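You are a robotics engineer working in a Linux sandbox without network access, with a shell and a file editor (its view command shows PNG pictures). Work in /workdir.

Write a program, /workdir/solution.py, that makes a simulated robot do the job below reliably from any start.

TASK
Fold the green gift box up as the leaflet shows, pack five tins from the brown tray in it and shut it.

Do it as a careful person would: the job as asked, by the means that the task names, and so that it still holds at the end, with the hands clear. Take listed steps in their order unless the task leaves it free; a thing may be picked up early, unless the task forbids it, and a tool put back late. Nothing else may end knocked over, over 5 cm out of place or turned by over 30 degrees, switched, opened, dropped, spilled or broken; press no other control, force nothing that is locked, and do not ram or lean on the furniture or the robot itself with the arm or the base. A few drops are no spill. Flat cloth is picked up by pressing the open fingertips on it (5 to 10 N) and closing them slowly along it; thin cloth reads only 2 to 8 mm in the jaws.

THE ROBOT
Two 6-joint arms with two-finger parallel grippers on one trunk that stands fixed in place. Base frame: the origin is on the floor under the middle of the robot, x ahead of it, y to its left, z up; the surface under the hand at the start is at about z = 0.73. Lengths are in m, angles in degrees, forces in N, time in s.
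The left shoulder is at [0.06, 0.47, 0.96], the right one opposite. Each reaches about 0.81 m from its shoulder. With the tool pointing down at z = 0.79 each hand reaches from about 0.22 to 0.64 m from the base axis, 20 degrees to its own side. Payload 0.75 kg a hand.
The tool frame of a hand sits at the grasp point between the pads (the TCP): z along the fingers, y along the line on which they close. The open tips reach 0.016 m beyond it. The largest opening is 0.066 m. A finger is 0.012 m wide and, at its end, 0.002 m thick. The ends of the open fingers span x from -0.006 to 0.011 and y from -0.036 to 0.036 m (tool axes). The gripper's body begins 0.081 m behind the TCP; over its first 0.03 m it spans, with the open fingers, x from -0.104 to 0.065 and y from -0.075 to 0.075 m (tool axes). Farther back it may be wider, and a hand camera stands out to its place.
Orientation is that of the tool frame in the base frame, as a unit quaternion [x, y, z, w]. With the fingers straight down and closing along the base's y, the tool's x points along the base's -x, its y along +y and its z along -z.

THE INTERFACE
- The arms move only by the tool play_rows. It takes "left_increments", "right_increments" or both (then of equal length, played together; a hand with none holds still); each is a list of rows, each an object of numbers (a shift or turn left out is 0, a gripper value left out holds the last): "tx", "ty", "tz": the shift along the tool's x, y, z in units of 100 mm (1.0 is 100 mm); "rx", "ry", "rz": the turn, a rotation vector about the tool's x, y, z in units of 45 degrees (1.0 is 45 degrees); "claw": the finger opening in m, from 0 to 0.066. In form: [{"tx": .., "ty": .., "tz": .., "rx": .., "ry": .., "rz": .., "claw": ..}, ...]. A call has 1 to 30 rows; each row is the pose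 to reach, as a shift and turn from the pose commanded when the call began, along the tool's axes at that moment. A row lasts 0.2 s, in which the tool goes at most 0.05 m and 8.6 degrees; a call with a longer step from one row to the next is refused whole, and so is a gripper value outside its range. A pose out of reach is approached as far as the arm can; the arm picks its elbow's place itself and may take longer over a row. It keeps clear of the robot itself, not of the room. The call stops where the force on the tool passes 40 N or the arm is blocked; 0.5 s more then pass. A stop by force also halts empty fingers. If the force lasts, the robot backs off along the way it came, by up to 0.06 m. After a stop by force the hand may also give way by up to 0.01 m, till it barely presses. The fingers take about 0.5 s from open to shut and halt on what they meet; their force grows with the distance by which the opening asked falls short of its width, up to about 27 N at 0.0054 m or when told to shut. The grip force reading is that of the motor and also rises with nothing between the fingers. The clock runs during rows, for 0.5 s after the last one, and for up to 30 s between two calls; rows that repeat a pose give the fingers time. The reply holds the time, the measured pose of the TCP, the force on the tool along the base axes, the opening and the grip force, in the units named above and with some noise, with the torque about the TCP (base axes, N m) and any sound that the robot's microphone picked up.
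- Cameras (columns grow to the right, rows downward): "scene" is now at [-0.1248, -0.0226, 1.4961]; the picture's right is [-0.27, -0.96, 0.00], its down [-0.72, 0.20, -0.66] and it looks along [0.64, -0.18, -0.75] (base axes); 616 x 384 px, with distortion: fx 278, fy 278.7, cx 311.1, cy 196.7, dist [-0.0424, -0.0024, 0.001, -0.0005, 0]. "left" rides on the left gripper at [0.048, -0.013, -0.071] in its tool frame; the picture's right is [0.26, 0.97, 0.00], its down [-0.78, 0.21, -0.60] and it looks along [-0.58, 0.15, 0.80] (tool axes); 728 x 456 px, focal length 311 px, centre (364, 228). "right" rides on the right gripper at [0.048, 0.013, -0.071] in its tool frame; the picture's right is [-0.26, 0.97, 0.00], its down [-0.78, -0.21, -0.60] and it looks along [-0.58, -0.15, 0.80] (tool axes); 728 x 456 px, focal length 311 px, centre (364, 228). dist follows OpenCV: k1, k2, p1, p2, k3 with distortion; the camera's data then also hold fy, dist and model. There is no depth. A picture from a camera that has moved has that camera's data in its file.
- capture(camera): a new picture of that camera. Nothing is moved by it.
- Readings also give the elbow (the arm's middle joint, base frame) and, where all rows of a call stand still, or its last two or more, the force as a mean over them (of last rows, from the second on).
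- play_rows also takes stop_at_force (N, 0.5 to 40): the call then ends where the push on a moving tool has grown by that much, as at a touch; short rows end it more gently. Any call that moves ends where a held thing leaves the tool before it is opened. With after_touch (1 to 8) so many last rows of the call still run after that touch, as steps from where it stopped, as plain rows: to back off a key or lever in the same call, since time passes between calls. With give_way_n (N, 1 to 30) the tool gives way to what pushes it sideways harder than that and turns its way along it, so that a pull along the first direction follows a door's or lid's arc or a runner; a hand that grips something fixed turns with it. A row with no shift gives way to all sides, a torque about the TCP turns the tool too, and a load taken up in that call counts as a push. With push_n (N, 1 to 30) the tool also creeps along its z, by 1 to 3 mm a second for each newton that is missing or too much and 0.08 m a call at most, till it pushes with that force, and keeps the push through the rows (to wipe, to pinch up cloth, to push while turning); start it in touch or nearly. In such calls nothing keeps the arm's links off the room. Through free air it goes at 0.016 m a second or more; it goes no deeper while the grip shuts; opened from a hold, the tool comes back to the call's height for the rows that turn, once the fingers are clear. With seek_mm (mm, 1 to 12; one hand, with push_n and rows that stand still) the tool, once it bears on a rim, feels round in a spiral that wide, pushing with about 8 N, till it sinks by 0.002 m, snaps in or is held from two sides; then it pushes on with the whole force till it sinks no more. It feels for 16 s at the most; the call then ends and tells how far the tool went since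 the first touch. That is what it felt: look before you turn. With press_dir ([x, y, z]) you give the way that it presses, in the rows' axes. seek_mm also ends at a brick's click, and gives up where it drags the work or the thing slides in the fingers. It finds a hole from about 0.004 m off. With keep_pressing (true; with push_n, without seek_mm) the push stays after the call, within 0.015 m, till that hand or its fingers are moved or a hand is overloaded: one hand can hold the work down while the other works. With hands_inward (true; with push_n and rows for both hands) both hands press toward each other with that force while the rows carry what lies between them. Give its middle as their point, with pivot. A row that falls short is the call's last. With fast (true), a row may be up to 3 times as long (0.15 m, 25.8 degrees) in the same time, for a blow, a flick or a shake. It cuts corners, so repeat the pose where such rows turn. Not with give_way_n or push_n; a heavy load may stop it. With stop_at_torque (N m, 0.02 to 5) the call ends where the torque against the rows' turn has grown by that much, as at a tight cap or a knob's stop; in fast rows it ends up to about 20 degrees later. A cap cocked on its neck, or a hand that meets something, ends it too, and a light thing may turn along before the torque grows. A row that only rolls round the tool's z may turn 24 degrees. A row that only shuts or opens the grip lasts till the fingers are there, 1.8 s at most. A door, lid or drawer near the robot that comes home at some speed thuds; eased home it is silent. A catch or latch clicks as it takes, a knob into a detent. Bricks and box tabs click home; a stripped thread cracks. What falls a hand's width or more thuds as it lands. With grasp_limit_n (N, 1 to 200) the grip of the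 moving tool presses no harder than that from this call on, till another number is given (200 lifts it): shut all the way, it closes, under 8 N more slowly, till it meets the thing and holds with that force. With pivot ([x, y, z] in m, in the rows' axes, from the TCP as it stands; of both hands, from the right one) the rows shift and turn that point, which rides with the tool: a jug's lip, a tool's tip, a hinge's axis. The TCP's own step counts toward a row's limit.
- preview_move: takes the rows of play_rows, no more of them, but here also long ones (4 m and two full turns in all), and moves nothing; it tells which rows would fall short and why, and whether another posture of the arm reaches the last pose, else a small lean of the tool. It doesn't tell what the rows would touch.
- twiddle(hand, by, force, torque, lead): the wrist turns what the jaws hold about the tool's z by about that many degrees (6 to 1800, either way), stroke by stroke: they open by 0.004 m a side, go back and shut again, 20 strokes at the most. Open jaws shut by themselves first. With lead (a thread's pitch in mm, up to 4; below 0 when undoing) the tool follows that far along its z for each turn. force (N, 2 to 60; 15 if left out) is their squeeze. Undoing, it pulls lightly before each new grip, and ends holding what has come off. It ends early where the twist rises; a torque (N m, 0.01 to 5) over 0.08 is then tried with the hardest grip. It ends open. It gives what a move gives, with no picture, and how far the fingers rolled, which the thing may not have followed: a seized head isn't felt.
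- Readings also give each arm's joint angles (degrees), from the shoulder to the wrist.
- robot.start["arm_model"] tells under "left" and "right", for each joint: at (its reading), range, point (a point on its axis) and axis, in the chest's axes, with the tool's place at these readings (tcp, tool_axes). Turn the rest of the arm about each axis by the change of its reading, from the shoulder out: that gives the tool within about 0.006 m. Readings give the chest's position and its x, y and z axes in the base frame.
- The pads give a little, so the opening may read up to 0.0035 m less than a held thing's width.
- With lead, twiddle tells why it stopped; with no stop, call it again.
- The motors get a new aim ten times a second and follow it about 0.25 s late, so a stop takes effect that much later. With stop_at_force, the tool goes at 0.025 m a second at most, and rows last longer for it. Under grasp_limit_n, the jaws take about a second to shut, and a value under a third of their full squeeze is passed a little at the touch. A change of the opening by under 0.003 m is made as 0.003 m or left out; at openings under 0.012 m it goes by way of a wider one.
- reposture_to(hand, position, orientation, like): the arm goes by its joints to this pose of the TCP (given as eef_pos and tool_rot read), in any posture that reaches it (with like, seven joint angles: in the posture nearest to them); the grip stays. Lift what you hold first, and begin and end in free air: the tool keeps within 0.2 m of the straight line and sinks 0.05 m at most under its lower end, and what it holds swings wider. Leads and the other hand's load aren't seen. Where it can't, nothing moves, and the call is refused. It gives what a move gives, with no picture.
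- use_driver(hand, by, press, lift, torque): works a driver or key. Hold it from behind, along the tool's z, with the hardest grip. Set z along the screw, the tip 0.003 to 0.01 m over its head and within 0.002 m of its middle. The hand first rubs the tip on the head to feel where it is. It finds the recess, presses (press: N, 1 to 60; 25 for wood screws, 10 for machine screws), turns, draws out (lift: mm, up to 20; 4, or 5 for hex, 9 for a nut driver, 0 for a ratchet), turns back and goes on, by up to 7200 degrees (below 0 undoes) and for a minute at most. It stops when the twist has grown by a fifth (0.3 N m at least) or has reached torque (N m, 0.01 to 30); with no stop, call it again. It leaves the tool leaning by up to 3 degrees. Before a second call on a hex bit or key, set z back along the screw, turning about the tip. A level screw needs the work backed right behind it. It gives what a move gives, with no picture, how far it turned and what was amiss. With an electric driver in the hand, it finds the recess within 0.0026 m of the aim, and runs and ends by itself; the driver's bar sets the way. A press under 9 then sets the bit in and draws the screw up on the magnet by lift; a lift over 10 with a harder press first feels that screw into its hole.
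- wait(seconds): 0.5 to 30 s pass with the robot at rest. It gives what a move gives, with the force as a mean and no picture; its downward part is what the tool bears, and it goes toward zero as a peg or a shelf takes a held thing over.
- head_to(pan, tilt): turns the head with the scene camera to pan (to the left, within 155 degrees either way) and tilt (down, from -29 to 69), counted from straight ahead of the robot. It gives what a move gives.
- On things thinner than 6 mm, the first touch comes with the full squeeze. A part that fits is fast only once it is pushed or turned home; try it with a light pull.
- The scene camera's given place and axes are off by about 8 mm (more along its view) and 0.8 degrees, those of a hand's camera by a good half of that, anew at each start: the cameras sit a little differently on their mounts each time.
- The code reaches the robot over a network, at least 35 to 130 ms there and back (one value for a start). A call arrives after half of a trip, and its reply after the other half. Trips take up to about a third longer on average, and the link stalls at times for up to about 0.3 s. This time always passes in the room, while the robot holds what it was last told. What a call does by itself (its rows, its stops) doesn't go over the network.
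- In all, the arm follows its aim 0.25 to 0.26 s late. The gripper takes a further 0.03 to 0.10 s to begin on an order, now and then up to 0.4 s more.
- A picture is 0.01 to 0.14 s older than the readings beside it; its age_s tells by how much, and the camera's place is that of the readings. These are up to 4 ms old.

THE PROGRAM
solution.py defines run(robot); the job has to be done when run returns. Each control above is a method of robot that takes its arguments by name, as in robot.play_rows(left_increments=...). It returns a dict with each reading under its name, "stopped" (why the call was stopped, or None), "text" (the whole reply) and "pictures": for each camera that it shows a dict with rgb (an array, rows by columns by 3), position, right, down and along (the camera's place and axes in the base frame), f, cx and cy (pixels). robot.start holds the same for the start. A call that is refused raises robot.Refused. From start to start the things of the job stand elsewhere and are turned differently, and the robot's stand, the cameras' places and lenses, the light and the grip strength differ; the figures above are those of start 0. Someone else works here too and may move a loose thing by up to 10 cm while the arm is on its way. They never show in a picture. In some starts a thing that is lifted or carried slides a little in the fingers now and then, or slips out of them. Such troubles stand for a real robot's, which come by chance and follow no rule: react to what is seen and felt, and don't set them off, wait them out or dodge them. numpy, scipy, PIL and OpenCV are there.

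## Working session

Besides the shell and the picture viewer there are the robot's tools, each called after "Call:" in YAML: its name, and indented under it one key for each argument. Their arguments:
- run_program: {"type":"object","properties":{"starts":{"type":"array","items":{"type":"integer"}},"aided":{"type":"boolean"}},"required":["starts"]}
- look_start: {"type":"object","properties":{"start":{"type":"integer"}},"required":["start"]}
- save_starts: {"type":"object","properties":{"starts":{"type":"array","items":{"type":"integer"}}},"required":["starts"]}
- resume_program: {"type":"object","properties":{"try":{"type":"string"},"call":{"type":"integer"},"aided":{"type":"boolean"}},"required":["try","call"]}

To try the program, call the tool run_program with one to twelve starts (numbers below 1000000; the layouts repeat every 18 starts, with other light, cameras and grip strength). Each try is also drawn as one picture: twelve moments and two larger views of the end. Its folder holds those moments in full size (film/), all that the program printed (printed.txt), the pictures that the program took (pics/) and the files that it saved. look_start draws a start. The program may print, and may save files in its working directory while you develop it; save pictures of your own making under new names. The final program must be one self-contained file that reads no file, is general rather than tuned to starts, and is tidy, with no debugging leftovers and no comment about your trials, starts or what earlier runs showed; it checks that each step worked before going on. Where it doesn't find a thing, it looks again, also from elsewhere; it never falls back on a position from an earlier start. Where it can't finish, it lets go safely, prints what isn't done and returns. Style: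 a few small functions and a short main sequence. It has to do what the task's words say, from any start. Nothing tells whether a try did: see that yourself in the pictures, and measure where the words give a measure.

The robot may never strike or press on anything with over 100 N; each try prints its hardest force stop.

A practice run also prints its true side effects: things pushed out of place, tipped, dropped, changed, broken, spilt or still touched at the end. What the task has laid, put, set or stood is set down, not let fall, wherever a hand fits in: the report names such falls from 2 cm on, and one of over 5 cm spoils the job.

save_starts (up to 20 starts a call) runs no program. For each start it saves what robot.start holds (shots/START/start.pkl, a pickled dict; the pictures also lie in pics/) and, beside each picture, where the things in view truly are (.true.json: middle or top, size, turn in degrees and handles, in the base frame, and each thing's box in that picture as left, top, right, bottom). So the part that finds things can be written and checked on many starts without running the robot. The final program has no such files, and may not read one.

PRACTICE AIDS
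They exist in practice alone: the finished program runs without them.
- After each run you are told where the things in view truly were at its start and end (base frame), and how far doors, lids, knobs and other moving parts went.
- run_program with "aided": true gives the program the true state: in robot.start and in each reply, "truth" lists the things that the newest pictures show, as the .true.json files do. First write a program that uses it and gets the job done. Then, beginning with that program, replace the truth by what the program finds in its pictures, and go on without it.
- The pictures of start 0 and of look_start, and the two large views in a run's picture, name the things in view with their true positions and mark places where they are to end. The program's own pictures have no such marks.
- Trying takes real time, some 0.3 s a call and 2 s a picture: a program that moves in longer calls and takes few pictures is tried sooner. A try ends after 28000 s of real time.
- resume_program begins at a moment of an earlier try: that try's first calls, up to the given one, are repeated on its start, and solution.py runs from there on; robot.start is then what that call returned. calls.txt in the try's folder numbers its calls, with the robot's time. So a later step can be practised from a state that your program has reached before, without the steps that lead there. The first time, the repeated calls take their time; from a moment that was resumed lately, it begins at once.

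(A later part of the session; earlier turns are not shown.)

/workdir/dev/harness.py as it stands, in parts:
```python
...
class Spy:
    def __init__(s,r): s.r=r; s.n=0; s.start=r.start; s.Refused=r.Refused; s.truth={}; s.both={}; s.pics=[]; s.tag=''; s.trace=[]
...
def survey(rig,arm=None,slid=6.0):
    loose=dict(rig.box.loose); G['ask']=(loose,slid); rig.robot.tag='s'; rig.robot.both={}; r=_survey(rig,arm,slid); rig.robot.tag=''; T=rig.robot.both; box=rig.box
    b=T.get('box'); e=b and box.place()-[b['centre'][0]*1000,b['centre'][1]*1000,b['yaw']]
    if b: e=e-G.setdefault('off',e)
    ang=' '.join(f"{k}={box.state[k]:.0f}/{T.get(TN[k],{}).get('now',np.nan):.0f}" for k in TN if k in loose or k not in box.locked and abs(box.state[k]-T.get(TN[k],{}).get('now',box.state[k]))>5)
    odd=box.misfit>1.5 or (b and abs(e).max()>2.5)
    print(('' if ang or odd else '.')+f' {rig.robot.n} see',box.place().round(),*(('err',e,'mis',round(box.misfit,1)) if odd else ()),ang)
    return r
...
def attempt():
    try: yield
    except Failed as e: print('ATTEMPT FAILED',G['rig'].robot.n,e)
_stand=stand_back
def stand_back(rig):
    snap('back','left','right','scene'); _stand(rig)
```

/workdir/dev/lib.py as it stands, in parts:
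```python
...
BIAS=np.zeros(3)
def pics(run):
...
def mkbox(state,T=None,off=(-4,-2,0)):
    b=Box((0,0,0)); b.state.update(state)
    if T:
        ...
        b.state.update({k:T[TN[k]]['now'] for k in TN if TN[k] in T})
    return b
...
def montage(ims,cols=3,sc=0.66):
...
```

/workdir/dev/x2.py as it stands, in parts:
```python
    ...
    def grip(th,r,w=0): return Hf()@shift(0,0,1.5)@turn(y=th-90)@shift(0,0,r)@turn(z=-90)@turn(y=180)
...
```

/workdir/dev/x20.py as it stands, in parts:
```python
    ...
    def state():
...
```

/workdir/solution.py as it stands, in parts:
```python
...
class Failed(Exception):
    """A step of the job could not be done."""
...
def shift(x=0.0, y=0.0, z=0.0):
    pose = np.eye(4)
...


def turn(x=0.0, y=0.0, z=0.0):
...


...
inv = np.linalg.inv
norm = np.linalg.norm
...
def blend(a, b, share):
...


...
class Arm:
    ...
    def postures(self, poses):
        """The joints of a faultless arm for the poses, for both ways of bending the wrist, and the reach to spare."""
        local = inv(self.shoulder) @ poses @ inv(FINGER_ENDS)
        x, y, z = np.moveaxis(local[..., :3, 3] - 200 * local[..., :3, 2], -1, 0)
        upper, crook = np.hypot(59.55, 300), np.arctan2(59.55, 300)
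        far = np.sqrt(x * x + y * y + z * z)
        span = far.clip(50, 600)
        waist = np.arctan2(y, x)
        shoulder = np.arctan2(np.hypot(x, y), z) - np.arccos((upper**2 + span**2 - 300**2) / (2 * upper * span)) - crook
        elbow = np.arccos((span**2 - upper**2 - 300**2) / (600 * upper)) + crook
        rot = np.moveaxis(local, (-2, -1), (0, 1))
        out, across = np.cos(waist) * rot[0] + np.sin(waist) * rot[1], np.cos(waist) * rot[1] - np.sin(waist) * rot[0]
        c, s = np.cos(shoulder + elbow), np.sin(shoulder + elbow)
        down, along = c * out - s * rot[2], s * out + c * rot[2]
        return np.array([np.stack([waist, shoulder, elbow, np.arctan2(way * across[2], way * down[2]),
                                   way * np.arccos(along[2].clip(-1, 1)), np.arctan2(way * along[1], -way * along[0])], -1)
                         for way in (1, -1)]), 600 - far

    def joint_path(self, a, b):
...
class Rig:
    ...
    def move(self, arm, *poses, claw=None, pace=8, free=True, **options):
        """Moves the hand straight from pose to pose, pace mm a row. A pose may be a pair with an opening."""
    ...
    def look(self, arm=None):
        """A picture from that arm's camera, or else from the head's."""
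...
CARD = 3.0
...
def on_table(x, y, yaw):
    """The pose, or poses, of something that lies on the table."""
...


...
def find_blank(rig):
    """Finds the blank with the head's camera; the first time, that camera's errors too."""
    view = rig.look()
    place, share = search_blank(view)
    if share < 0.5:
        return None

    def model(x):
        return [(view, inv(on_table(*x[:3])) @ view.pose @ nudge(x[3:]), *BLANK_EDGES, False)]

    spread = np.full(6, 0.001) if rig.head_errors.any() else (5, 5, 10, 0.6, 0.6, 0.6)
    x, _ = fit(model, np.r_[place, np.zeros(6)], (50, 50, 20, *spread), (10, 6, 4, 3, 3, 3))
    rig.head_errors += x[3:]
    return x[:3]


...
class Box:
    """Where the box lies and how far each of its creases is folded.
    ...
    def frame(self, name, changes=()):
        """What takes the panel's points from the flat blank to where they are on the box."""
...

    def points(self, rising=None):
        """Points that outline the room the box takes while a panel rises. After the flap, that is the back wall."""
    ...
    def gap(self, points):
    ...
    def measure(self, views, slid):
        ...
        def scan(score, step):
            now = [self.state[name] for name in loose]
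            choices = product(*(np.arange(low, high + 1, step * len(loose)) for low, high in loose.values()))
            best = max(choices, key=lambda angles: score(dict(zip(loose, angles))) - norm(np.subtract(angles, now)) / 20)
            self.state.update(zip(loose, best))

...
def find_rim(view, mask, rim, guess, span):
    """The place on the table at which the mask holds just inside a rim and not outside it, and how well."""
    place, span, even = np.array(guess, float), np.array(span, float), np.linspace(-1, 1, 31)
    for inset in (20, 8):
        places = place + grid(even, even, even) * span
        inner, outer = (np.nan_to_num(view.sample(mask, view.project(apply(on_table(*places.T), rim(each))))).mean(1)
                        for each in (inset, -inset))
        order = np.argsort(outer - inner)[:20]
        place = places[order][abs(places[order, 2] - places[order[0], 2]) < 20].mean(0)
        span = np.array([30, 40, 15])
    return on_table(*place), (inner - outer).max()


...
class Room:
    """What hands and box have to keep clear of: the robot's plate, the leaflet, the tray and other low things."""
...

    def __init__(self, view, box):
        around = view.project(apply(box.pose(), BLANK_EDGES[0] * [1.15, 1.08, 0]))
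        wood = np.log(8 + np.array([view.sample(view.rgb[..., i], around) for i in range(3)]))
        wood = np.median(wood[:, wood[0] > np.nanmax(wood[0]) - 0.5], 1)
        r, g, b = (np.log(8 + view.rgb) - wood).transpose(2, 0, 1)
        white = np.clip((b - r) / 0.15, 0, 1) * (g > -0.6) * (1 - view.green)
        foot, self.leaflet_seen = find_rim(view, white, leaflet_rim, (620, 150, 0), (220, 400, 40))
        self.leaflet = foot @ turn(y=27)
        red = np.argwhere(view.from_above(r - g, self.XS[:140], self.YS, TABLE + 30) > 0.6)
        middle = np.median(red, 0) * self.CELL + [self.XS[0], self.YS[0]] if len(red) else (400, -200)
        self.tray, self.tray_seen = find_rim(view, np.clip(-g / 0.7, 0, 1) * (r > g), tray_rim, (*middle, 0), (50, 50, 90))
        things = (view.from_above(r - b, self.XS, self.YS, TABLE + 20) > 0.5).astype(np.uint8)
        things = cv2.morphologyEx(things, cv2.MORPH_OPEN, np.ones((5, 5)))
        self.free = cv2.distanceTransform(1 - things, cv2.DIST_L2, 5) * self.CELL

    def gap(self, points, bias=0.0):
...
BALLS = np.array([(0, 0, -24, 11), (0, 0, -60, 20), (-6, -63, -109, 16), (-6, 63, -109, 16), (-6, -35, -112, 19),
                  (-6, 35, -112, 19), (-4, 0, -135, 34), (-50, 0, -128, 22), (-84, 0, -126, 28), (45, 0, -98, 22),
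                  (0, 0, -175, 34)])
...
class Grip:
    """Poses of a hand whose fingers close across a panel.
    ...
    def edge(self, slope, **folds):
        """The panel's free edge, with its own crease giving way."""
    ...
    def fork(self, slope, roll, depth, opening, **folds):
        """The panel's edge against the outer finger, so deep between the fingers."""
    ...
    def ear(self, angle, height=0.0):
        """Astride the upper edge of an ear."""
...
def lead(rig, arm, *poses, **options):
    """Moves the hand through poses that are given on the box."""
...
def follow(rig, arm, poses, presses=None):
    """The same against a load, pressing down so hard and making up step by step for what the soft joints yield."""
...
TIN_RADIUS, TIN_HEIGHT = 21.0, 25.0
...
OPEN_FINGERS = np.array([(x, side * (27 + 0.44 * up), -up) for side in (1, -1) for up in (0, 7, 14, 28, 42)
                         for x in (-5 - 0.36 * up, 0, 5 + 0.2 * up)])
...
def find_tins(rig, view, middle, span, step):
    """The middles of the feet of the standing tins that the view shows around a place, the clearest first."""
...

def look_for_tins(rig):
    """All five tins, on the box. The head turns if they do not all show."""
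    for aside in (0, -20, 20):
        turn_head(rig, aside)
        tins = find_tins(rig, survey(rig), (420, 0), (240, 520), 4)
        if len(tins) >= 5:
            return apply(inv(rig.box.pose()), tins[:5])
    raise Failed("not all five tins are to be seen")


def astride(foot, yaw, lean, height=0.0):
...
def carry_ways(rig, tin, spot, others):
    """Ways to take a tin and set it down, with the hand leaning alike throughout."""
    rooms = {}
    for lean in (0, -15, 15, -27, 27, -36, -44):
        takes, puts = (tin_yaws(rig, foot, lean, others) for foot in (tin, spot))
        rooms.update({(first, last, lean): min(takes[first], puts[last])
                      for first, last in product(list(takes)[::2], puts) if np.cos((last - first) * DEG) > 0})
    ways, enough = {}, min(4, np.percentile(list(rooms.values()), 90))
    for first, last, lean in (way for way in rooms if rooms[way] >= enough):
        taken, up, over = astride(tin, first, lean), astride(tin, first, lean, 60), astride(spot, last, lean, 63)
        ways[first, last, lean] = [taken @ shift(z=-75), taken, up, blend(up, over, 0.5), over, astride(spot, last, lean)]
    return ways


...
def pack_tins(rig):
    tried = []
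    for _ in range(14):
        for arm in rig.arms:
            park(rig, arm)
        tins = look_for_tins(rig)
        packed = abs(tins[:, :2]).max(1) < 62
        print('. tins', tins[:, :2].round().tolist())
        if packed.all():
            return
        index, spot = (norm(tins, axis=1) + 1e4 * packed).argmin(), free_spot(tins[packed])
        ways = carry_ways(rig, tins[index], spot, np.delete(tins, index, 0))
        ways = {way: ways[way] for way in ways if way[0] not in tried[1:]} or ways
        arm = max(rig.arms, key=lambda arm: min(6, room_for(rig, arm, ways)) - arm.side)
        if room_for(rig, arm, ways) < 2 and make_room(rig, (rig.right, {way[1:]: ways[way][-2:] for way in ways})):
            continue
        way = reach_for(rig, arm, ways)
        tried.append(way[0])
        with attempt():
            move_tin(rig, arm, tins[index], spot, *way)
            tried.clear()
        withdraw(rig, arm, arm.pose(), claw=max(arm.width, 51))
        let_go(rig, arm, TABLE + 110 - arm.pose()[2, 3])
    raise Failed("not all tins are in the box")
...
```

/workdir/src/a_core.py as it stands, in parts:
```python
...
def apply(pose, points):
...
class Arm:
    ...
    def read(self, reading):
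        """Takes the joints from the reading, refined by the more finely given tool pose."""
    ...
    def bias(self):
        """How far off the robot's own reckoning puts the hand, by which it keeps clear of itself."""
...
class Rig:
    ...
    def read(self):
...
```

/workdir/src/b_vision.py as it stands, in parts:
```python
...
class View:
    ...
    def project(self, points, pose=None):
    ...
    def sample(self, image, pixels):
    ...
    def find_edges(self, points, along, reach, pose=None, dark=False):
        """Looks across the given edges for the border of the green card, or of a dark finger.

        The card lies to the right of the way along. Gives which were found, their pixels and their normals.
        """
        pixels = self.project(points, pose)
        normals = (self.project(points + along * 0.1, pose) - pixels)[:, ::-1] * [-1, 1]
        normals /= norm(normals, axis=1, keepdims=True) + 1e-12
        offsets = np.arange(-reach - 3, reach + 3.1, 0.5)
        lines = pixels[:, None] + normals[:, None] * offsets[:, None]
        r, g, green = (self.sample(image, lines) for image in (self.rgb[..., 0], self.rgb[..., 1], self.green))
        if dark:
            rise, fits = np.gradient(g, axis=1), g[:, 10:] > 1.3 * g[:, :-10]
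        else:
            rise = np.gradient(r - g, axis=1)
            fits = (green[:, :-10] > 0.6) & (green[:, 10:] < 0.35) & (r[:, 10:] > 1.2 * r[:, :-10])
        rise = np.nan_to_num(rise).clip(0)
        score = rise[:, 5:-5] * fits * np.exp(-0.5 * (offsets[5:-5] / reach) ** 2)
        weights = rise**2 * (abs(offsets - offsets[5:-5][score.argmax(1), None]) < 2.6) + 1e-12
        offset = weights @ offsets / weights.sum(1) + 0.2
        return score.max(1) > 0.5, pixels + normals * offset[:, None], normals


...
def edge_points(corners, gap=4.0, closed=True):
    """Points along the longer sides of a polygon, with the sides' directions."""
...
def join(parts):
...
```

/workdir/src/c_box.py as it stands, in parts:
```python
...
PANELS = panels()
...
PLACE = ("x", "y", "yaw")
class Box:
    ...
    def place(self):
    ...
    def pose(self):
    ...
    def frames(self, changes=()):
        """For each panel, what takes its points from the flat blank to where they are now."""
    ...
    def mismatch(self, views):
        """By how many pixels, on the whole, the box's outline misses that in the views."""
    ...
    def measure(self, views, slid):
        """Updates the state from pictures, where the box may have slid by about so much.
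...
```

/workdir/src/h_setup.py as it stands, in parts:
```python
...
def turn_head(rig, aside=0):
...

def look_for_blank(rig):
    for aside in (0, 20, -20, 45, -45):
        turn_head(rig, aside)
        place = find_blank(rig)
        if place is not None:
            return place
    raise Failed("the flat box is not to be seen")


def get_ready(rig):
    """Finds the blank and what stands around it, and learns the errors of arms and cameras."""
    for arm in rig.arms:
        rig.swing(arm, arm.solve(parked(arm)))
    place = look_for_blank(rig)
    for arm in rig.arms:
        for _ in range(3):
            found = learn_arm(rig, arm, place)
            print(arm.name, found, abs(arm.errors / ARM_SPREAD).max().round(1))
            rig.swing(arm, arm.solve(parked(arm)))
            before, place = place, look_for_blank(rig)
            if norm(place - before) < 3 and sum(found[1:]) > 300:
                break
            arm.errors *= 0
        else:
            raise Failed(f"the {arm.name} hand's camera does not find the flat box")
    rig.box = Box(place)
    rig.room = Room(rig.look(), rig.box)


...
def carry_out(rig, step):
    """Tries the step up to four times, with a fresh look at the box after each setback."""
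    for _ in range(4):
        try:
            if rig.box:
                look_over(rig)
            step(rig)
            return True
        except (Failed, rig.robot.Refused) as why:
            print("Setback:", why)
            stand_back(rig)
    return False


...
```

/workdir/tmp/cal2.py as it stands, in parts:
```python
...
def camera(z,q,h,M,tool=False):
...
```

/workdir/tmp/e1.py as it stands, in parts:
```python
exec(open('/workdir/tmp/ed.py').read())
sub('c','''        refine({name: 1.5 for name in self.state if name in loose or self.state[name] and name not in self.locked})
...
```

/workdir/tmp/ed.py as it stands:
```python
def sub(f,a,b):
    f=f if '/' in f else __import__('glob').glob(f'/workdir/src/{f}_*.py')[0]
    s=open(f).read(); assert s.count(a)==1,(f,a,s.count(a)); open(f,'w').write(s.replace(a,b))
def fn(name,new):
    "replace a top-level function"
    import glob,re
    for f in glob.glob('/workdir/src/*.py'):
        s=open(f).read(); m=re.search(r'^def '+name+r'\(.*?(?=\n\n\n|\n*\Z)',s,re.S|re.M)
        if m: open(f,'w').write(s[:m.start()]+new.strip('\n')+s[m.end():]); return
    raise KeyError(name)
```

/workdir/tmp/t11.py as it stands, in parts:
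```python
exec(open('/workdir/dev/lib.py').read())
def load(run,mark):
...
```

```bash
cd /workdir; cat tmp/t11.py | head -20; cat > tmp/t40.py <<'EOF'
exec(open('/workdir/dev/lib.py').read())
P=pics('074_start131')
ims=[]
for n,m in ((637,640),(662,663)):
    m=min(k for k in P if k>n)
    v=P[n]['load'](); b=mkbox(P[m]['state']); good=mkbox(P[637]['state'])
    im=np.ascontiguousarray(v.rgb.astype(np.uint8)[...,::-1])
    c=v.project(apply(b.pose(),[(0,60,30)]))[0].astype(int); S=4
    x0,y0=c[0]-90,c[1]-70
    big=cv2.resize(im[y0:y0+140,x0:x0+180],None,fx=S,fy=S,interpolation=cv2.INTER_CUBIC)
    vote=cv2.resize(((v.vote[y0:y0+140,x0:x0+180]+1)*127).astype(np.uint8),None,fx=S,fy=S,interpolation=cv2.INTER_NEAREST)[...,None].repeat(3,2).copy()
    for img in (big,vote):
      for bb,col in ((b,(0,0,255)),(good,(255,255,0))):
        for name,f in bb.frames().items():
            cv2.polylines(img,[(((v.project(apply(f,edge_points(PANELS[name][1],4)[0]))-[x0,y0]+0.5)*S-0.5)*16).astype(np.int32)],True,col,1,cv2.LINE_AA,4)
    ims+=[big,vote]
montage(ims,2,0.9)
EOF
python3 tmp/t40.py
```

```text
exec(open('/workdir/dev/lib.py').read())
def load(run,mark):
    st=pickle.load(open(glob.glob(f'/workdir/runs/{run}')[0]+f'/state_{mark}.pkl','rb'))
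    rig=object.__new__(Rig); rig.arms=[object.__new__(Arm),object.__new__(Arm)]; rig.left,rig.right=rig.arms
    for a,d in zip(rig.arms,st['arms']): a.__dict__.update(d)
    for k,v in st['rig'].items():
        if isinstance(v,tuple) and len(v)==3 and isinstance(v[0],str):
            o=object.__new__(globals()[v[1]]); o.__dict__.update(v[2]); v=o
        setattr(rig,k,v)
    return rig
if __name__=='__main__':
  for s in (0,13,3):
    rig=load(f'055_start{s}','ears')
    for a in rig.arms:
        q=a.solve(hand(350,100*a.side,TABLE+20,0)); print(a.name,apply(a.nominal(q),(0,0,-120))-apply(a.pose(q),(0,0,-120)))
    for place in ((316,52,7),(380,150,0))[:2 if s==0 else 0]:
        rig.box.state.update(zip(PLACE,place)); print(place)
        for g,w in curl_ways(rig.box).items():
            room,first=leeway(rig,rig.right,rig.box.pose()@np.array([w]))
            q=rig.right.solve(rig.box.pose()@g.clamp(17))
```

View /workdir/tmp/a.jpg

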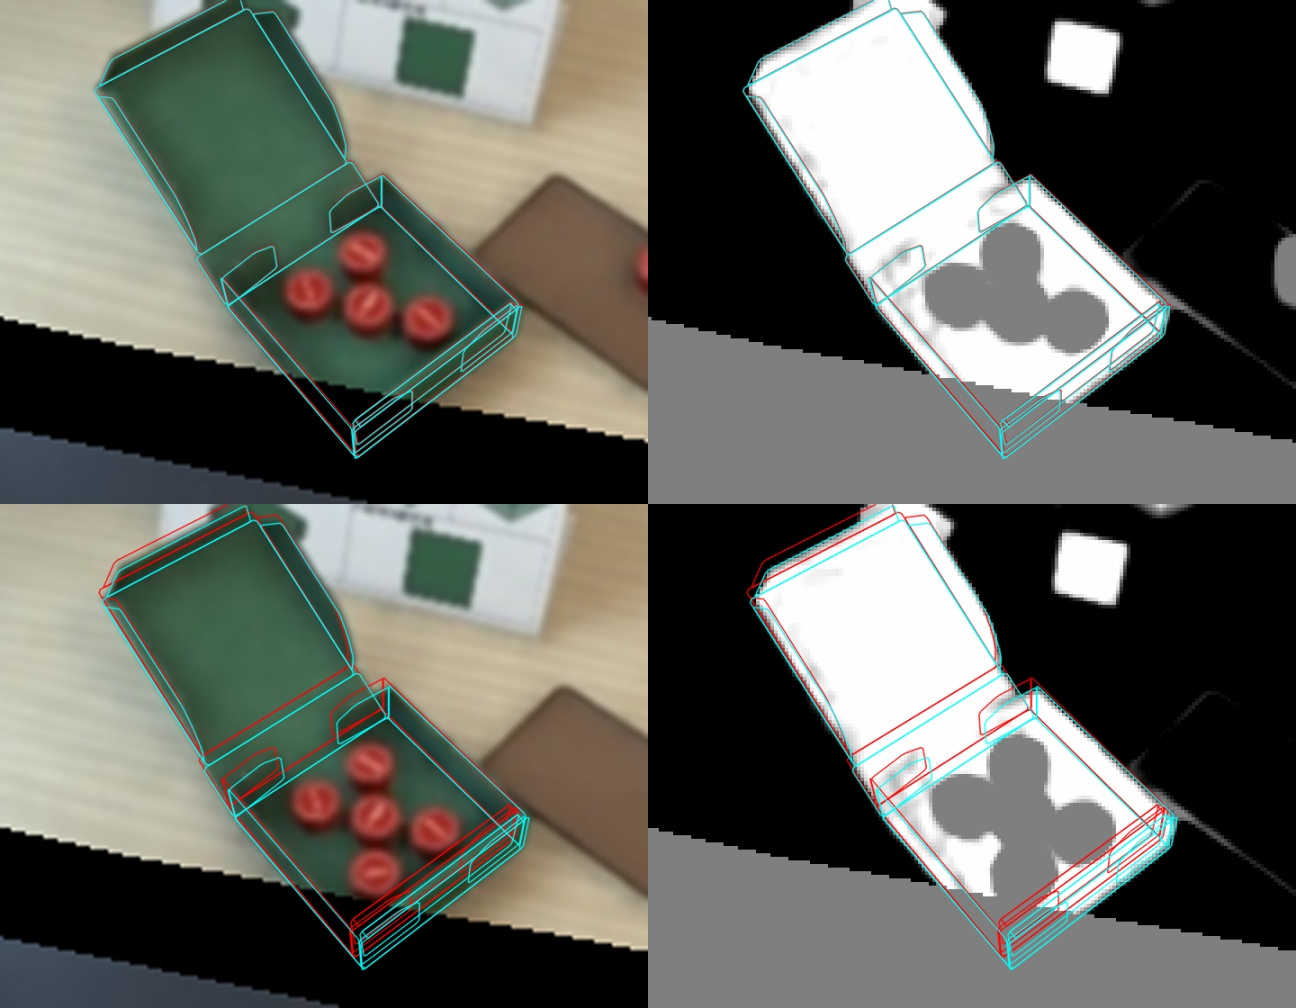

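```bash
cd /workdir; cat > tmp/t41.py <<'EOF'
exec(open('/workdir/tmp/t11.py').read().split("if __name__")[0])
rig=load('074_start131','tins'); BIAS[:]=rig.left.bias()
P=pics('074_start131')
_fit=fit
def fit(model,guess,spread,reaches,start=None):
    x,f=_fit(model,guess,spread,reaches,start); print('   fit',np.array(guess)[:3],'->',x[:3],[e.sum() for e in f]); return x,f
_min=minimize
def minimize(*a,**k):
    r=_min(*a,**k); print('   nm',a[1],'->',r.x,round(a[0](a[1])),round(r.fun)); return r
for n in (637,662,663):
    v=P[n]['load'](); b=mkbox(P[n]['state']); print(n,b.place(),b.mismatch([v])); b.measure([v],6); print(b.place(),b.mismatch([v]))
EOF
python3 tmp/t41.py
```

```text
637 [315.7 129.8 -38.5] 0.655367231638418
   nm [315.7 129.8 -38.5] -> [317.  133.1 -41.1] -18247 -18581
   nm [317.  133.1 -41.1] -> [317.  133.1 -41.1] -18581 -18581
   nm [317.  133.1 -41.1] -> [316.9 133.2 -41.1] -18581 -18587
   fit [316.9 133.2 -41.1] -> [318.7 131.5 -38.7] [np.int64(254)]
   fit [318.7 131.5 -38.7] -> [318.9 131.1 -38.5] [np.int64(254)]
[318.9 131.1 -38.5] 0.6440677966101694
662 [315.5 130.2 -38.8] 0.64
   nm [315.5 130.2 -38.8] -> [317.3 131.9 -40.7] -17352 -17561
   nm [317.3 131.9 -40.7] -> [317.3 131.9 -40.7] -17561 -17561
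   nm [317.3 131.9 -40.7] -> [317.3 131.9 -40.7] -17561 -17561
   fit [317.3 131.9 -40.7] -> [322.8 135.7 -39.2] [np.int64(185)]
   fit [322.8 135.7 -39.2] -> [324.1 136.9 -39.1] [np.int64(185)]
[324.1 136.9 -39.1] 0.6909090909090909
663 [324.3 138.  -39. ] 0.7349397590361446
   nm [324.3 138.  -39. ] -> [317.  131.8 -40.2] -16969 -17583
   nm [317.  131.8 -40.2] -> [317.3 131.3 -40.2] -17583 -17584
   nm [317.3 131.3 -40.2] -> [316.8 132.  -40.3] -17584 -17590
   fit [316.8 132.  -40.3] -> [322.5 136.3 -39.2] [np.int64(201)]
   fit [322.5 136.3 -39.2] -> [324.1 137.8 -39.2] [np.int64(202)]
[324.1 137.8 -39.2] 0.6904761904761905
```

```bash
cd /workdir; cat > tmp/e2.py <<'EOF'
exec(open('/workdir/tmp/ed.py').read())
sub('b','''        r, g, green = (self.sample(image, lines) for image in (self.rgb[..., 0], self.rgb[..., 1], self.green))
''','''        r, g, green, red = (self.sample(each, lines) for each in (self.rgb[..., 0], self.rgb[..., 1], self.green, self.red))
''')
sub('b','''(r[:, 10:] > 1.2 * r[:, :-10])
''','''(r[:, 10:] > 1.2 * r[:, :-10])
            fits &= ~(red > 0.5).any(1, keepdims=True)
''')
EOF
python3 tmp/e2.py; python3 tmp/t41.py | grep -v nm
cat > tmp/t42.py <<'EOF'
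import sys,os
os.environ['OMP_NUM_THREADS']=os.environ['OPENBLAS_NUM_THREADS']='1'
exec(open('/workdir/tmp/t11.py').read().split("if __name__")[0])
cv2.setNumThreads(1)
def one(run):
    rig=load(run,'back'); BIAS[:]=rig.left.bias(); P=pics(run)
    n0,n1=(pickle.load(open(f'/workdir/runs/{run}/state_{m}.pkl','rb'))['n'] for m in('back','tins'))
    st=dict(rig.box.state); st['back']+=st['lid']; st['lid']=0; out=[]; off=None
    for n,p in P.items():
        if n0<=n<=n1 and 'scene' in p['name'] and 'box' in p['T']:
            t=p['T']['box']; true=np.array([t['centre'][0]*1000,t['centre'][1]*1000,t['yaw']])
            if off is None: off=rig.box.place()-true
            b=mkbox({**st,**{k:p['state'][k] for k in PLACE}}); v=p['load'](); b.measure([v],6); out.append(b.place()-true-off)
    out=np.array(out); return f'{run} {len(out)} mean {out.mean(0)} maxdev {abs(out-np.median(out,0)).max(0)} redshare {(v.red>0.5).mean():.3f}'
from multiprocessing import Pool
print('\n'.join(Pool(2).map(one,[d.split('/')[-1] for a in sys.argv[1:] for d in sorted(glob.glob(f'/workdir/runs/{a}'))],1)))
EOF
timeout 550 python3 tmp/t42.py '072_*' '074_*'
```

```text
637 [315.7 129.8 -38.5] 0.655367231638418
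   fit [316.9 133.2 -41.1] -> [318.1 130.8 -38.6] [np.int64(253)]
   fit [318.1 130.8 -38.6] -> [318.  130.2 -38.5] [np.int64(253)]
[318.  130.2 -38.5] 0.6477272727272727
662 [315.5 130.2 -38.8] 0.64
   fit [317.3 131.9 -40.7] -> [318.  130.3 -38.5] [np.int64(229)]
   fit [318.  130.3 -38.5] -> [318.  130.  -38.3] [np.int64(228)]
[318.  130.  -38.3] 0.6368715083798883
663 [324.3 138.  -39. ] 0.7349397590361446
   fit [316.8 132.  -40.3] -> [317.1 129.9 -38.6] [np.int64(254)]
   fit [317.1 129.9 -38.6] -> [317.  129.5 -38.4] [np.int64(255)]
[317.  129.5 -38.4] 0.6404494382022472
072_start126 13 mean [0.  0.5 1. ] maxdev [1.6 0.8 0.5] redshare 0.012
072_start127 13 mean [-0.1 -0.7  1.6] maxdev [1.2 1.8 0.6] redshare 0.006
072_start130 20 mean [ 1.  -0.8  1.4] maxdev [1.4 1.3 0.6] redshare 0.014
072_start131 13 mean [ 0.6 -0.1  0.7] maxdev [1.8 1.9 0.7] redshare 0.012
072_start133 13 mean [ 0.7 -0.8  1.6] maxdev [2.3 1.1 0.6] redshare 0.011
072_start135 13 mean [-0.3 -1.1  0.5] maxdev [2.4 1.8 0.8] redshare 0.017
072_start136 16 mean [ 1.1 -1.3  1.3] maxdev [1.2 2.1 0.4] redshare 0.007
072_start137 13 mean [-0.1 -0.7  0.3] maxdev [0.7 0.6 0.2] redshare 0.007
072_start139 16 mean [ 0.7 -1.1  0.2] maxdev [1.9 2.6 1. ] redshare 0.007
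072_start141 17 mean [0.1 2.4 2.2] maxdev [0.8 1.6 0.7] redshare 0.005
072_start142 19 mean [0.5 0.4 0.2] maxdev [2.  1.7 0.8] redshare 0.015
072_start143 16 mean [0.1 1.8 1.1] maxdev [1.3 0.9 0.6] redshare 0.008
074_start131 13 mean [-0.5  0.   0.7] maxdev [2.6 1.5 0.9] redshare 0.013
```

```bash
cd /workdir; cat > tmp/t43.py <<'EOF'
exec(open('/workdir/dev/lib.py').read())
seen=set(); R=[]
for d in sorted(glob.glob('/workdir/runs/0[4-7]*_start*'))[::-1]:
    s=d.split('start')[-1]
    for cam in ('left','right','scene'):
        fs=sorted(glob.glob(d+f'/v00*_{cam}_*.jpg'))[:3]
        if (s,cam) in seen or not fs: continue
        seen.add((s,cam)); vals=[]
        for f in fs:
            im=cv2.GaussianBlur(cv2.imread(f)[...,::-1].astype(np.float32),(0,0),0.8); r,g,b=im.transpose(2,0,1)
            green=(np.min([(g - r) / (g + r + 12) / 0.13 - 0.3, (g - b) / (g + b + 12) / 0.04 + 0.3, g / 20 - 1], 0)>0.6).astype(np.uint8)
            ring=(cv2.dilate(green,np.ones((19,19)))>0)&(green==0)&(r>90)
            vals.append(np.percentile((r-1.5*g+0.5*b)[ring],80))
        R.append((round(float(np.median(vals)),1),s,cam))
print(len(R),sorted(R)[::-1][:12], sorted(R)[:3])
EOF
python3 tmp/t43.py
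```

```text
135 [(5.4, '142', 'scene'), (2.4, '117', 'right'), (1.7, '117', 'scene'), (0.0, '14', 'left'), (-1.0, '117', 'left'), (-1.1, '141', 'left'), (-1.3, '142', 'left'), (-1.4, '8', 'scene'), (-1.4, '111', 'right'), (-2.0, '111', 'left'), (-2.4, '142', 'right'), (-2.8, '14', 'right')] [(-24.5, '13', 'right'), (-20.1, '1', 'scene'), (-19.6, '104', 'left')]
```

```bash
cd /workdir; cat > tmp/t44.py <<'EOF'
exec(open('/workdir/tmp/t11.py').read().split("if __name__")[0])
R=[]
for d in sorted(glob.glob('/workdir/runs/0[67]*_start*')):
    try: rig=load(d.split('/')[-1],'ready')
    except Exception as e: continue
    R.append((d.split('/')[-1][-3:],round(float(rig.room.leaflet_seen),2),round(float(rig.room.tray_seen),2)))
print(len(R),sorted(R,key=lambda r:r[1])[:5],sorted(R,key=lambda r:r[2])[:5])
EOF
python3 tmp/t44.py; grep -n "print(\|G\.\|G\[" src/*.py; awk 'length>120{print FILENAME":"FNR": "$0}' src/*.py; python3 -m pyflakes --version; python3 -m pycodestyle --version
```

```text
52 [('142', 0.64, 0.92), ('104', 0.71, 0.84), ('130', 0.72, 0.82), ('t17', 0.73, 0.85), ('t17', 0.73, 0.85)] [('rt6', 0.92, 0.55), ('rt2', 0.99, 0.59), ('110', 0.9, 0.61), ('114', 0.95, 0.61), ('t35', 0.75, 0.65)]
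src/g_tins.py:95:    print('.   tin', tin, seen[:1] - tin)
src/g_tins.py:150:        print('. tins', tins[:, :2].round().tolist())
src/h_setup.py:49:            print(arm.name, found, abs(arm.errors / ARM_SPREAD).max().round(1))
src/h_setup.py:92:            print("Setback:", why)
src/h_setup.py:101:            print("Not done:", ", ".join(name for _, name in STEPS[number:]))
src/h_setup.py:103:    print("The box is folded, packed and shut.")
src/a_core.py:204:                                    way * np.arccos(along[2].clip(-1, 1)), np.arctan2(way * along[1], -way * along[0])], -1)
src/b_vision.py:14:         self.green = np.min([(g - r) / (g + r + 12) / 0.13 - 0.3, (g - b) / (g + b + 12) / 0.04 + 0.3, g / 20 - 1], 0).clip(0, 1)
src/b_vision.py:17:         self.vote = self.green - (1 - self.green) * np.clip((r - 70) / 30, 0, 1) * (1 - cv2.dilate(self.red, None, iterations=2))
src/b_vision.py:52:         r, g, green, red = (self.sample(each, lines) for each in (self.rgb[..., 0], self.rgb[..., 1], self.green, self.red))
src/c_box.py:173:             best = max(choices, key=lambda angles: score(dict(zip(loose, angles))) - norm(np.subtract(angles, now)) / 20)
src/d_room.py:52:         self.tray, self.tray_seen = find_rim(view, np.clip(-g / 0.7, 0, 1) * (r > g), tray_rim, (*middle, 0), (50, 50, 90))
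src/e_steps.py:44:         return self.edge(slope, **folds) @ turn(y=roll - slope) @ shift(opening / 2 + depth / 10, 0, -depth) @ self.wrist
src/e_steps.py:62:         spot = self.box.frame("lining", {"front": front, "rim": rim, "lining": over - rim}) @ self.crease @ shift(-36, 0, -1.5)
src/e_steps.py:280: PINCHES = [(-2.3, 14.5, 3), (-2.7, 16.5, 6), (-2.0, 13.5, 0), (-2.4, 15.5, 8), (-3.0, 14, 2), (-2.1, 18, 4), (-2.5, 11.5, 0)]
src/e_steps.py:318:             lead(rig, arm, *map(rolled, np.linspace(first, last, 10)), grasp_limit_n=limit, press=press, push=share * inward)
src/e_steps.py:388:     return {grip: [grip.ear(box.state[name], 90), *map(grip.ear, np.linspace(box.state[name], 140, 5)), grip.ear(95, 90)]
src/e_steps.py:433: CREST_PRESSES = hold_ways(((u, -86.5, 90 * way + aside, lean * way, 48) for lean in (20, 12, 27) for aside in (0, -20, 20)
src/e_steps.py:441:     return [Grip(box, "lining", *way) for way in ((0, 90, 35), (-12, 90, 35), (-12, -90, 52), (-22, -90, 40), (-22, 90, 35))]
src/e_steps.py:479:     for claw, squeeze, height, press in ((0, 8, 18, 12), (0, 8, 18, 18), (0, 6, 18, 18), (0, 6, 18, 22), (0, 200, 18, 12),
src/e_steps.py:482:             rig.move(rig.right, *[shift(z=height) @ foot] * 3, claw=claw, press=press, free=False, grasp_limit_n=squeeze)
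src/e_steps.py:487:     """One hand presses on the wall's top while the other strokes the lining down: until the tabs click, and once more."""
src/f_lid.py:32:             follow(rig, arm, [grip.fork(90, 0, 18, 2, back=back) for back in np.linspace(rig.box.state["back"], 86, 8)[1:]])
src/g_tins.py:65:     points, radii = apply(poses, np.vstack([OPEN_FINGERS, BALLS[1:, :3]])), np.r_[0 * OPEN_FINGERS[:, 0], BALLS[1:, 3] * 1.4 - 8]
src/g_tins.py:67:     gaps = np.minimum(np.maximum(beside, points[..., 2] - foot[2] - TIN_HEIGHT), rig.box.gap(apply(rig.box.pose(), points)))
src/g_tins.py:81:         ways[first, last, lean] = [taken @ shift(z=-75), taken, up, blend(up, over, 0.5), over, astride(spot, last, lean)]
python3.13: No module named pyflakes
python3.13: No module named pycodestyle
```

```bash
cd /workdir; cat > tmp/e3.py <<'EOF'
exec(open('/workdir/tmp/ed.py').read())
sub('a','''        return np.array([np.stack([waist, shoulder, elbow, np.arctan2(way * across[2], way * down[2]),
                                   way * np.arccos(along[2].clip(-1, 1)), np.arctan2(way * along[1], -way * along[0])], -1)
                         for way in (1, -1)]), 600 - far
''','''        wrists = [(np.arctan2(way * across[2], way * down[2]), way * np.arccos(along[2].clip(-1, 1)),
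                   np.arctan2(way * along[1], -way * along[0])) for way in (1, -1)]
        return np.array([np.stack([waist, shoulder, elbow, *wrist], -1) for wrist in wrists]), 600 - far
''')
sub('b','''        self.green = np.min([(g - r) / (g + r + 12) / 0.13 - 0.3, (g - b) / (g + b + 12) / 0.04 + 0.3, g / 20 - 1], 0).clip(0, 1)
''','''        over_red, over_blue = (g - r) / (g + r + 12), (g - b) / (g + b + 12)
        self.green = np.min([over_red / 0.13 - 0.3, over_blue / 0.04 + 0.3, g / 20 - 1], 0).clip(0, 1)
''')
sub('b','''        self.vote = self.green - (1 - self.green) * np.clip((r - 70) / 30, 0, 1) * (1 - cv2.dilate(self.red, None, iterations=2))
''','''        unhidden = np.clip((r - 70) / 30, 0, 1) * (1 - cv2.dilate(self.red, None, iterations=2))
        self.vote = self.green - (1 - self.green) * unhidden
''')
sub('b','''        r, g, green, red = (self.sample(each, lines) for each in (self.rgb[..., 0], self.rgb[..., 1], self.green, self.red))
''','''        r, g, green = (self.sample(image, lines) for image in (self.rgb[..., 0], self.rgb[..., 1], self.green))
''')
sub('b','fits &= ~(red > 0.5)','fits &= ~(self.sample(self.red, lines) > 0.5)')
sub('b','''        return None

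    def model(x):''','''        raise Failed("the flat box is not to be seen")

    def model(x):''')
sub('c','''            now = [self.state[name] for name in loose]
''','''            now = np.array([self.state[name] for name in loose])
''')
sub('c','norm(np.subtract(angles, now))','norm(now - angles)')
sub('d','''not outside it, and how well."""''','''not outside it."""''')
sub('d','''    return on_table(*place), (inner - outer).max()
''','''    if (inner - outer).max() < 0.3:
        raise Failed("the leaflet or the tray is not to be seen")
    return on_table(*place)
''')
sub('d','''    def __init__(self, view, box):
        around = view.project(apply(box.pose(),''','''    def __init__(self, rig):
        view = rig.look()
        around = view.project(apply(rig.box.pose(),''')
sub('d','''        foot, self.leaflet_seen = find_rim(view, white, leaflet_rim, (620, 150, 0), (220, 400, 40))
        self.leaflet = foot @ turn(y=27)
''','''        self.leaflet = find_rim(view, white, leaflet_rim, (620, 150, 0), (220, 400, 40)) @ turn(y=27)
''')
sub('d','''        middle = np.median(red, 0) * self.CELL + [self.XS[0], self.YS[0]] if len(red) else (400, -200)
        self.tray, self.tray_seen = find_rim(''','''        if not len(red):
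            raise Failed("the tins are not to be seen")
        middle = np.median(red, 0) * self.CELL + [self.XS[0], self.YS[0]]
        self.tray = find_rim(''')
sub('e','''        return self.edge(slope, **folds) @ turn(y=roll - slope) @ shift(opening / 2 + depth / 10, 0, -depth) @ self.wrist
''','''        edge = self.edge(slope, **folds)
        return edge @ turn(y=roll - slope) @ shift(opening / 2 + depth / 10, 0, -depth) @ self.wrist
''')
sub('e','''        spot = self.box.frame("lining", {"front": front, "rim": rim, "lining": over - rim}) @ self.crease @ shift(-36, 0, -1.5)
''','''        lining = self.box.frame("lining", {"front": front, "rim": rim, "lining": over - rim})
        spot = lining @ self.crease @ shift(-36, 0, -CARD / 2)
''')
sub('e','''(-3.0, 14, 2), (-2.1, 18, 4), (-2.5, 11.5, 0)]''','''(-3.0, 14, 2), (-2.1, 18, 4),
           (-2.5, 11.5, 0)]''')
sub('e','''            lead(rig, arm, *map(rolled, np.linspace(first, last, 10)), grasp_limit_n=limit, press=press, push=share * inward)
''','''            poses = map(rolled, np.linspace(first, last, 10))
            lead(rig, arm, *poses, grasp_limit_n=limit, press=press, push=share * inward)
''')
sub('e','''    return {grip: [grip.ear(box.state[name], 90), *map(grip.ear, np.linspace(box.state[name], 140, 5)), grip.ear(95, 90)]
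''','''    angle = box.state[name]
    return {grip: [grip.ear(angle, 90), *map(grip.ear, np.linspace(angle, 140, 5)), grip.ear(95, 90)]
''')
sub('e','''for lean in (20, 12, 27) for aside in (0, -20, 20)
                           for u in (50, 68) for way in (1, -1))''','''for lean in (20, 12, 27)
                           for aside in (0, -20, 20) for u in (50, 68) for way in (1, -1))''')
sub('e','''    return [Grip(box, "lining", *way) for way in ((0, 90, 35), (-12, 90, 35), (-12, -90, 52), (-22, -90, 40), (-22, 90, 35))]
''','''    return [Grip(box, "lining", *way)
            for way in ((0, 90, 35), (-12, 90, 35), (-12, -90, 52), (-22, -90, 40), (-22, 90, 35))]
''')
sub('e','''    for claw, squeeze, height, press in ((0, 8, 18, 12), (0, 8, 18, 18), (0, 6, 18, 18), (0, 6, 18, 22), (0, 200, 18, 12),
                                         (13, 200, 18, 6), (13, 200, 25, 0), (0, 8, 24, 0)):
        with suppress(Slipped):
            rig.move(rig.right, *[shift(z=height) @ foot] * 3, claw=claw, press=press, free=False, grasp_limit_n=squeeze)
''','''    for claw, limit, height, press in ((0, 8, 18, 12), (0, 8, 18, 18), (0, 6, 18, 18), (0, 6, 18, 22),
                                       (0, 200, 18, 12), (13, 200, 18, 6), (13, 200, 25, 0), (0, 8, 24, 0)):
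        with suppress(Slipped):
            rig.move(rig.right, *[shift(z=height) @ foot] * 3, claw=claw, press=press, free=False, grasp_limit_n=limit)
''')
sub('e','''    """One hand presses on the wall's top while the other strokes the lining down: until the tabs click, and once more."""''',
'''    """One hand presses on the wall's top. The other strokes the lining down until the tabs click, and once more."""''')
sub('f','''            follow(rig, arm, [grip.fork(90, 0, 18, 2, back=back) for back in np.linspace(rig.box.state["back"], 86, 8)[1:]])
''','''            rising = np.linspace(rig.box.state["back"], 86, 8)[1:]
            follow(rig, arm, [grip.fork(90, 0, 18, 2, back=back) for back in rising])
''')
sub('g','''    points, radii = apply(poses, np.vstack([OPEN_FINGERS, BALLS[1:, :3]])), np.r_[0 * OPEN_FINGERS[:, 0], BALLS[1:, 3] * 1.4 - 8]
''','''    points = apply(poses, np.vstack([OPEN_FINGERS, BALLS[1:, :3]]))
    radii = np.r_[np.zeros(len(OPEN_FINGERS)), BALLS[1:, 3] * 1.4 - 8]
''')
sub('g','''    gaps = np.minimum(np.maximum(beside, points[..., 2] - foot[2] - TIN_HEIGHT), rig.box.gap(apply(rig.box.pose(), points)))
''','''    above = points[..., 2] - foot[2] - TIN_HEIGHT
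    gaps = np.minimum(np.maximum(beside, above), rig.box.gap(apply(rig.box.pose(), points)))
''')
sub('g','''        ways[first, last, lean] = [taken @ shift(z=-75), taken, up, blend(up, over, 0.5), over, astride(spot, last, lean)]
''','''        put = astride(spot, last, lean)
        ways[first, last, lean] = [taken @ shift(z=-75), taken, up, blend(up, over, 0.5), over, put]
''')
fn('look_for_tins','''
def five_tins(rig):
    """The places of all five tins, on the box."""
    tins = find_tins(rig, survey(rig), (420, 0), (240, 520), 4)
    if len(tins) < 5:
        raise Failed("not all five tins are to be seen")
    return apply(inv(rig.box.pose()), tins[:5])
''')
sub('g','tins = look_for_tins(rig)','tins = look_around(rig, five_tins)')
fn('look_for_blank','''
def look_around(rig, find):
    """Gives what find sees with the head's camera. If that fails, the head turns and looks again."""
    for aside in (0, -20, 20, -40, 40):
        turn_head(rig, aside)
        with attempt():
            return find(rig)
    turn_head(rig)
    return find(rig)
''')
s=open('src/h_setup.py').read().replace('look_for_blank(rig)','look_around(rig, find_blank)'); open('src/h_setup.py','w').write(s)
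sub('h','''    rig.box = Box(place)
    rig.room = Room(rig.look(), rig.box)
''','''    rig.box, aside = Box(place), rig.aside
    rig.room = look_around(rig, Room)
    turn_head(rig, aside)
''')
sub('h','''            if rig.box:
''','''            if rig.room:
''')
sub('h','''            stand_back(rig)
    return False''','''            if rig.room:
                stand_back(rig)
    return False''')
sub('h',"print(arm.name, found,","print('. cal', arm.name, found,")
EOF
python3 tmp/e3.py
cat > mk.py <<'EOF'
import sys,glob,base64,pickle,re
src='\n\n\n'.join(open(f).read().strip('\n') for f in sorted(glob.glob('/workdir/src/*.py')))+'\n'
src=re.sub(r'\n{4,}','\n\n\n',src)
if len(sys.argv)>1:
    st=''
    if len(sys.argv)>2:
        d=glob.glob(f'/workdir/runs/{int(sys.argv[2].split("_")[0]):03d}_'+('start'+sys.argv[2].split('_')[1] if '_' in sys.argv[2] else '*'))[0]; b=open(f'{d}/state_{sys.argv[3]}.pkl','rb').read(); st=base64.b64encode(b).decode(); print('resume',d.split('/')[-1],pickle.loads(b)['n'])
    src+=f'STATE={st!r}\n'+open('/workdir/dev/harness.py').read()+open(f'/workdir/dev/{sys.argv[1]}.py').read()
else:
    src=re.sub(r"^ *(tell\(|print\('\.).*\n",'',src,flags=re.M)
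open('/workdir/solution.py','w').write(src.rstrip()+'\n'); compile(src,'solution.py','exec')
EOF
python3 mk.py; cat > tmp/lint.py <<'EOF'
import ast,builtins,re,symtable
src=open('/workdir/solution.py').read(); tree=ast.parse(src)
top=symtable.symtable(src,'s','exec'); glob={s.get_name() for s in top.get_symbols() if s.is_assigned() or s.is_imported() or s.is_namespace()}
def walk(t):
    for s in t.get_symbols():
        if s.is_global() and s.is_referenced() and s.get_name() not in glob and not hasattr(builtins,s.get_name()): print('undefined',t.get_name(),s.get_name())
    for c in t.get_children(): walk(c)
walk(top)
for f in ast.walk(tree):
    if isinstance(f,ast.FunctionDef):
        st={n.id for n in ast.walk(f) if isinstance(n,ast.Name) and isinstance(n.ctx,ast.Store)}|{a.arg for a in f.args.args}
        ld={n.id for n in ast.walk(f) if isinstance(n,ast.Name) and isinstance(n.ctx,ast.Load)}
        if st-ld-{'_','self'}: print('unused',f.name,st-ld-{'_','self'})
for n in glob|{f.name for f in ast.walk(tree) if isinstance(f,ast.FunctionDef)}|{a.attr for a in ast.walk(tree) if isinstance(a,ast.Attribute) and isinstance(a.ctx,ast.Store)}:
    if len(re.findall(r'\b'+n+r'\b',src))==1: print('once',n)
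print(len(src.splitlines()),'lines; long:',[i+1 for i,l in enumerate(src.splitlines()) if len(l)>120])
EOF
python3 tmp/lint.py; grep -n "print(\|tell(" solution.py
```

```text
once run
1884 lines; long: []
1872:            print("Setback:", why)
1882:            print("Not done:", ", ".join(name for _, name in STEPS[number:]))
1884:    print("The box is folded, packed and shut.")
```

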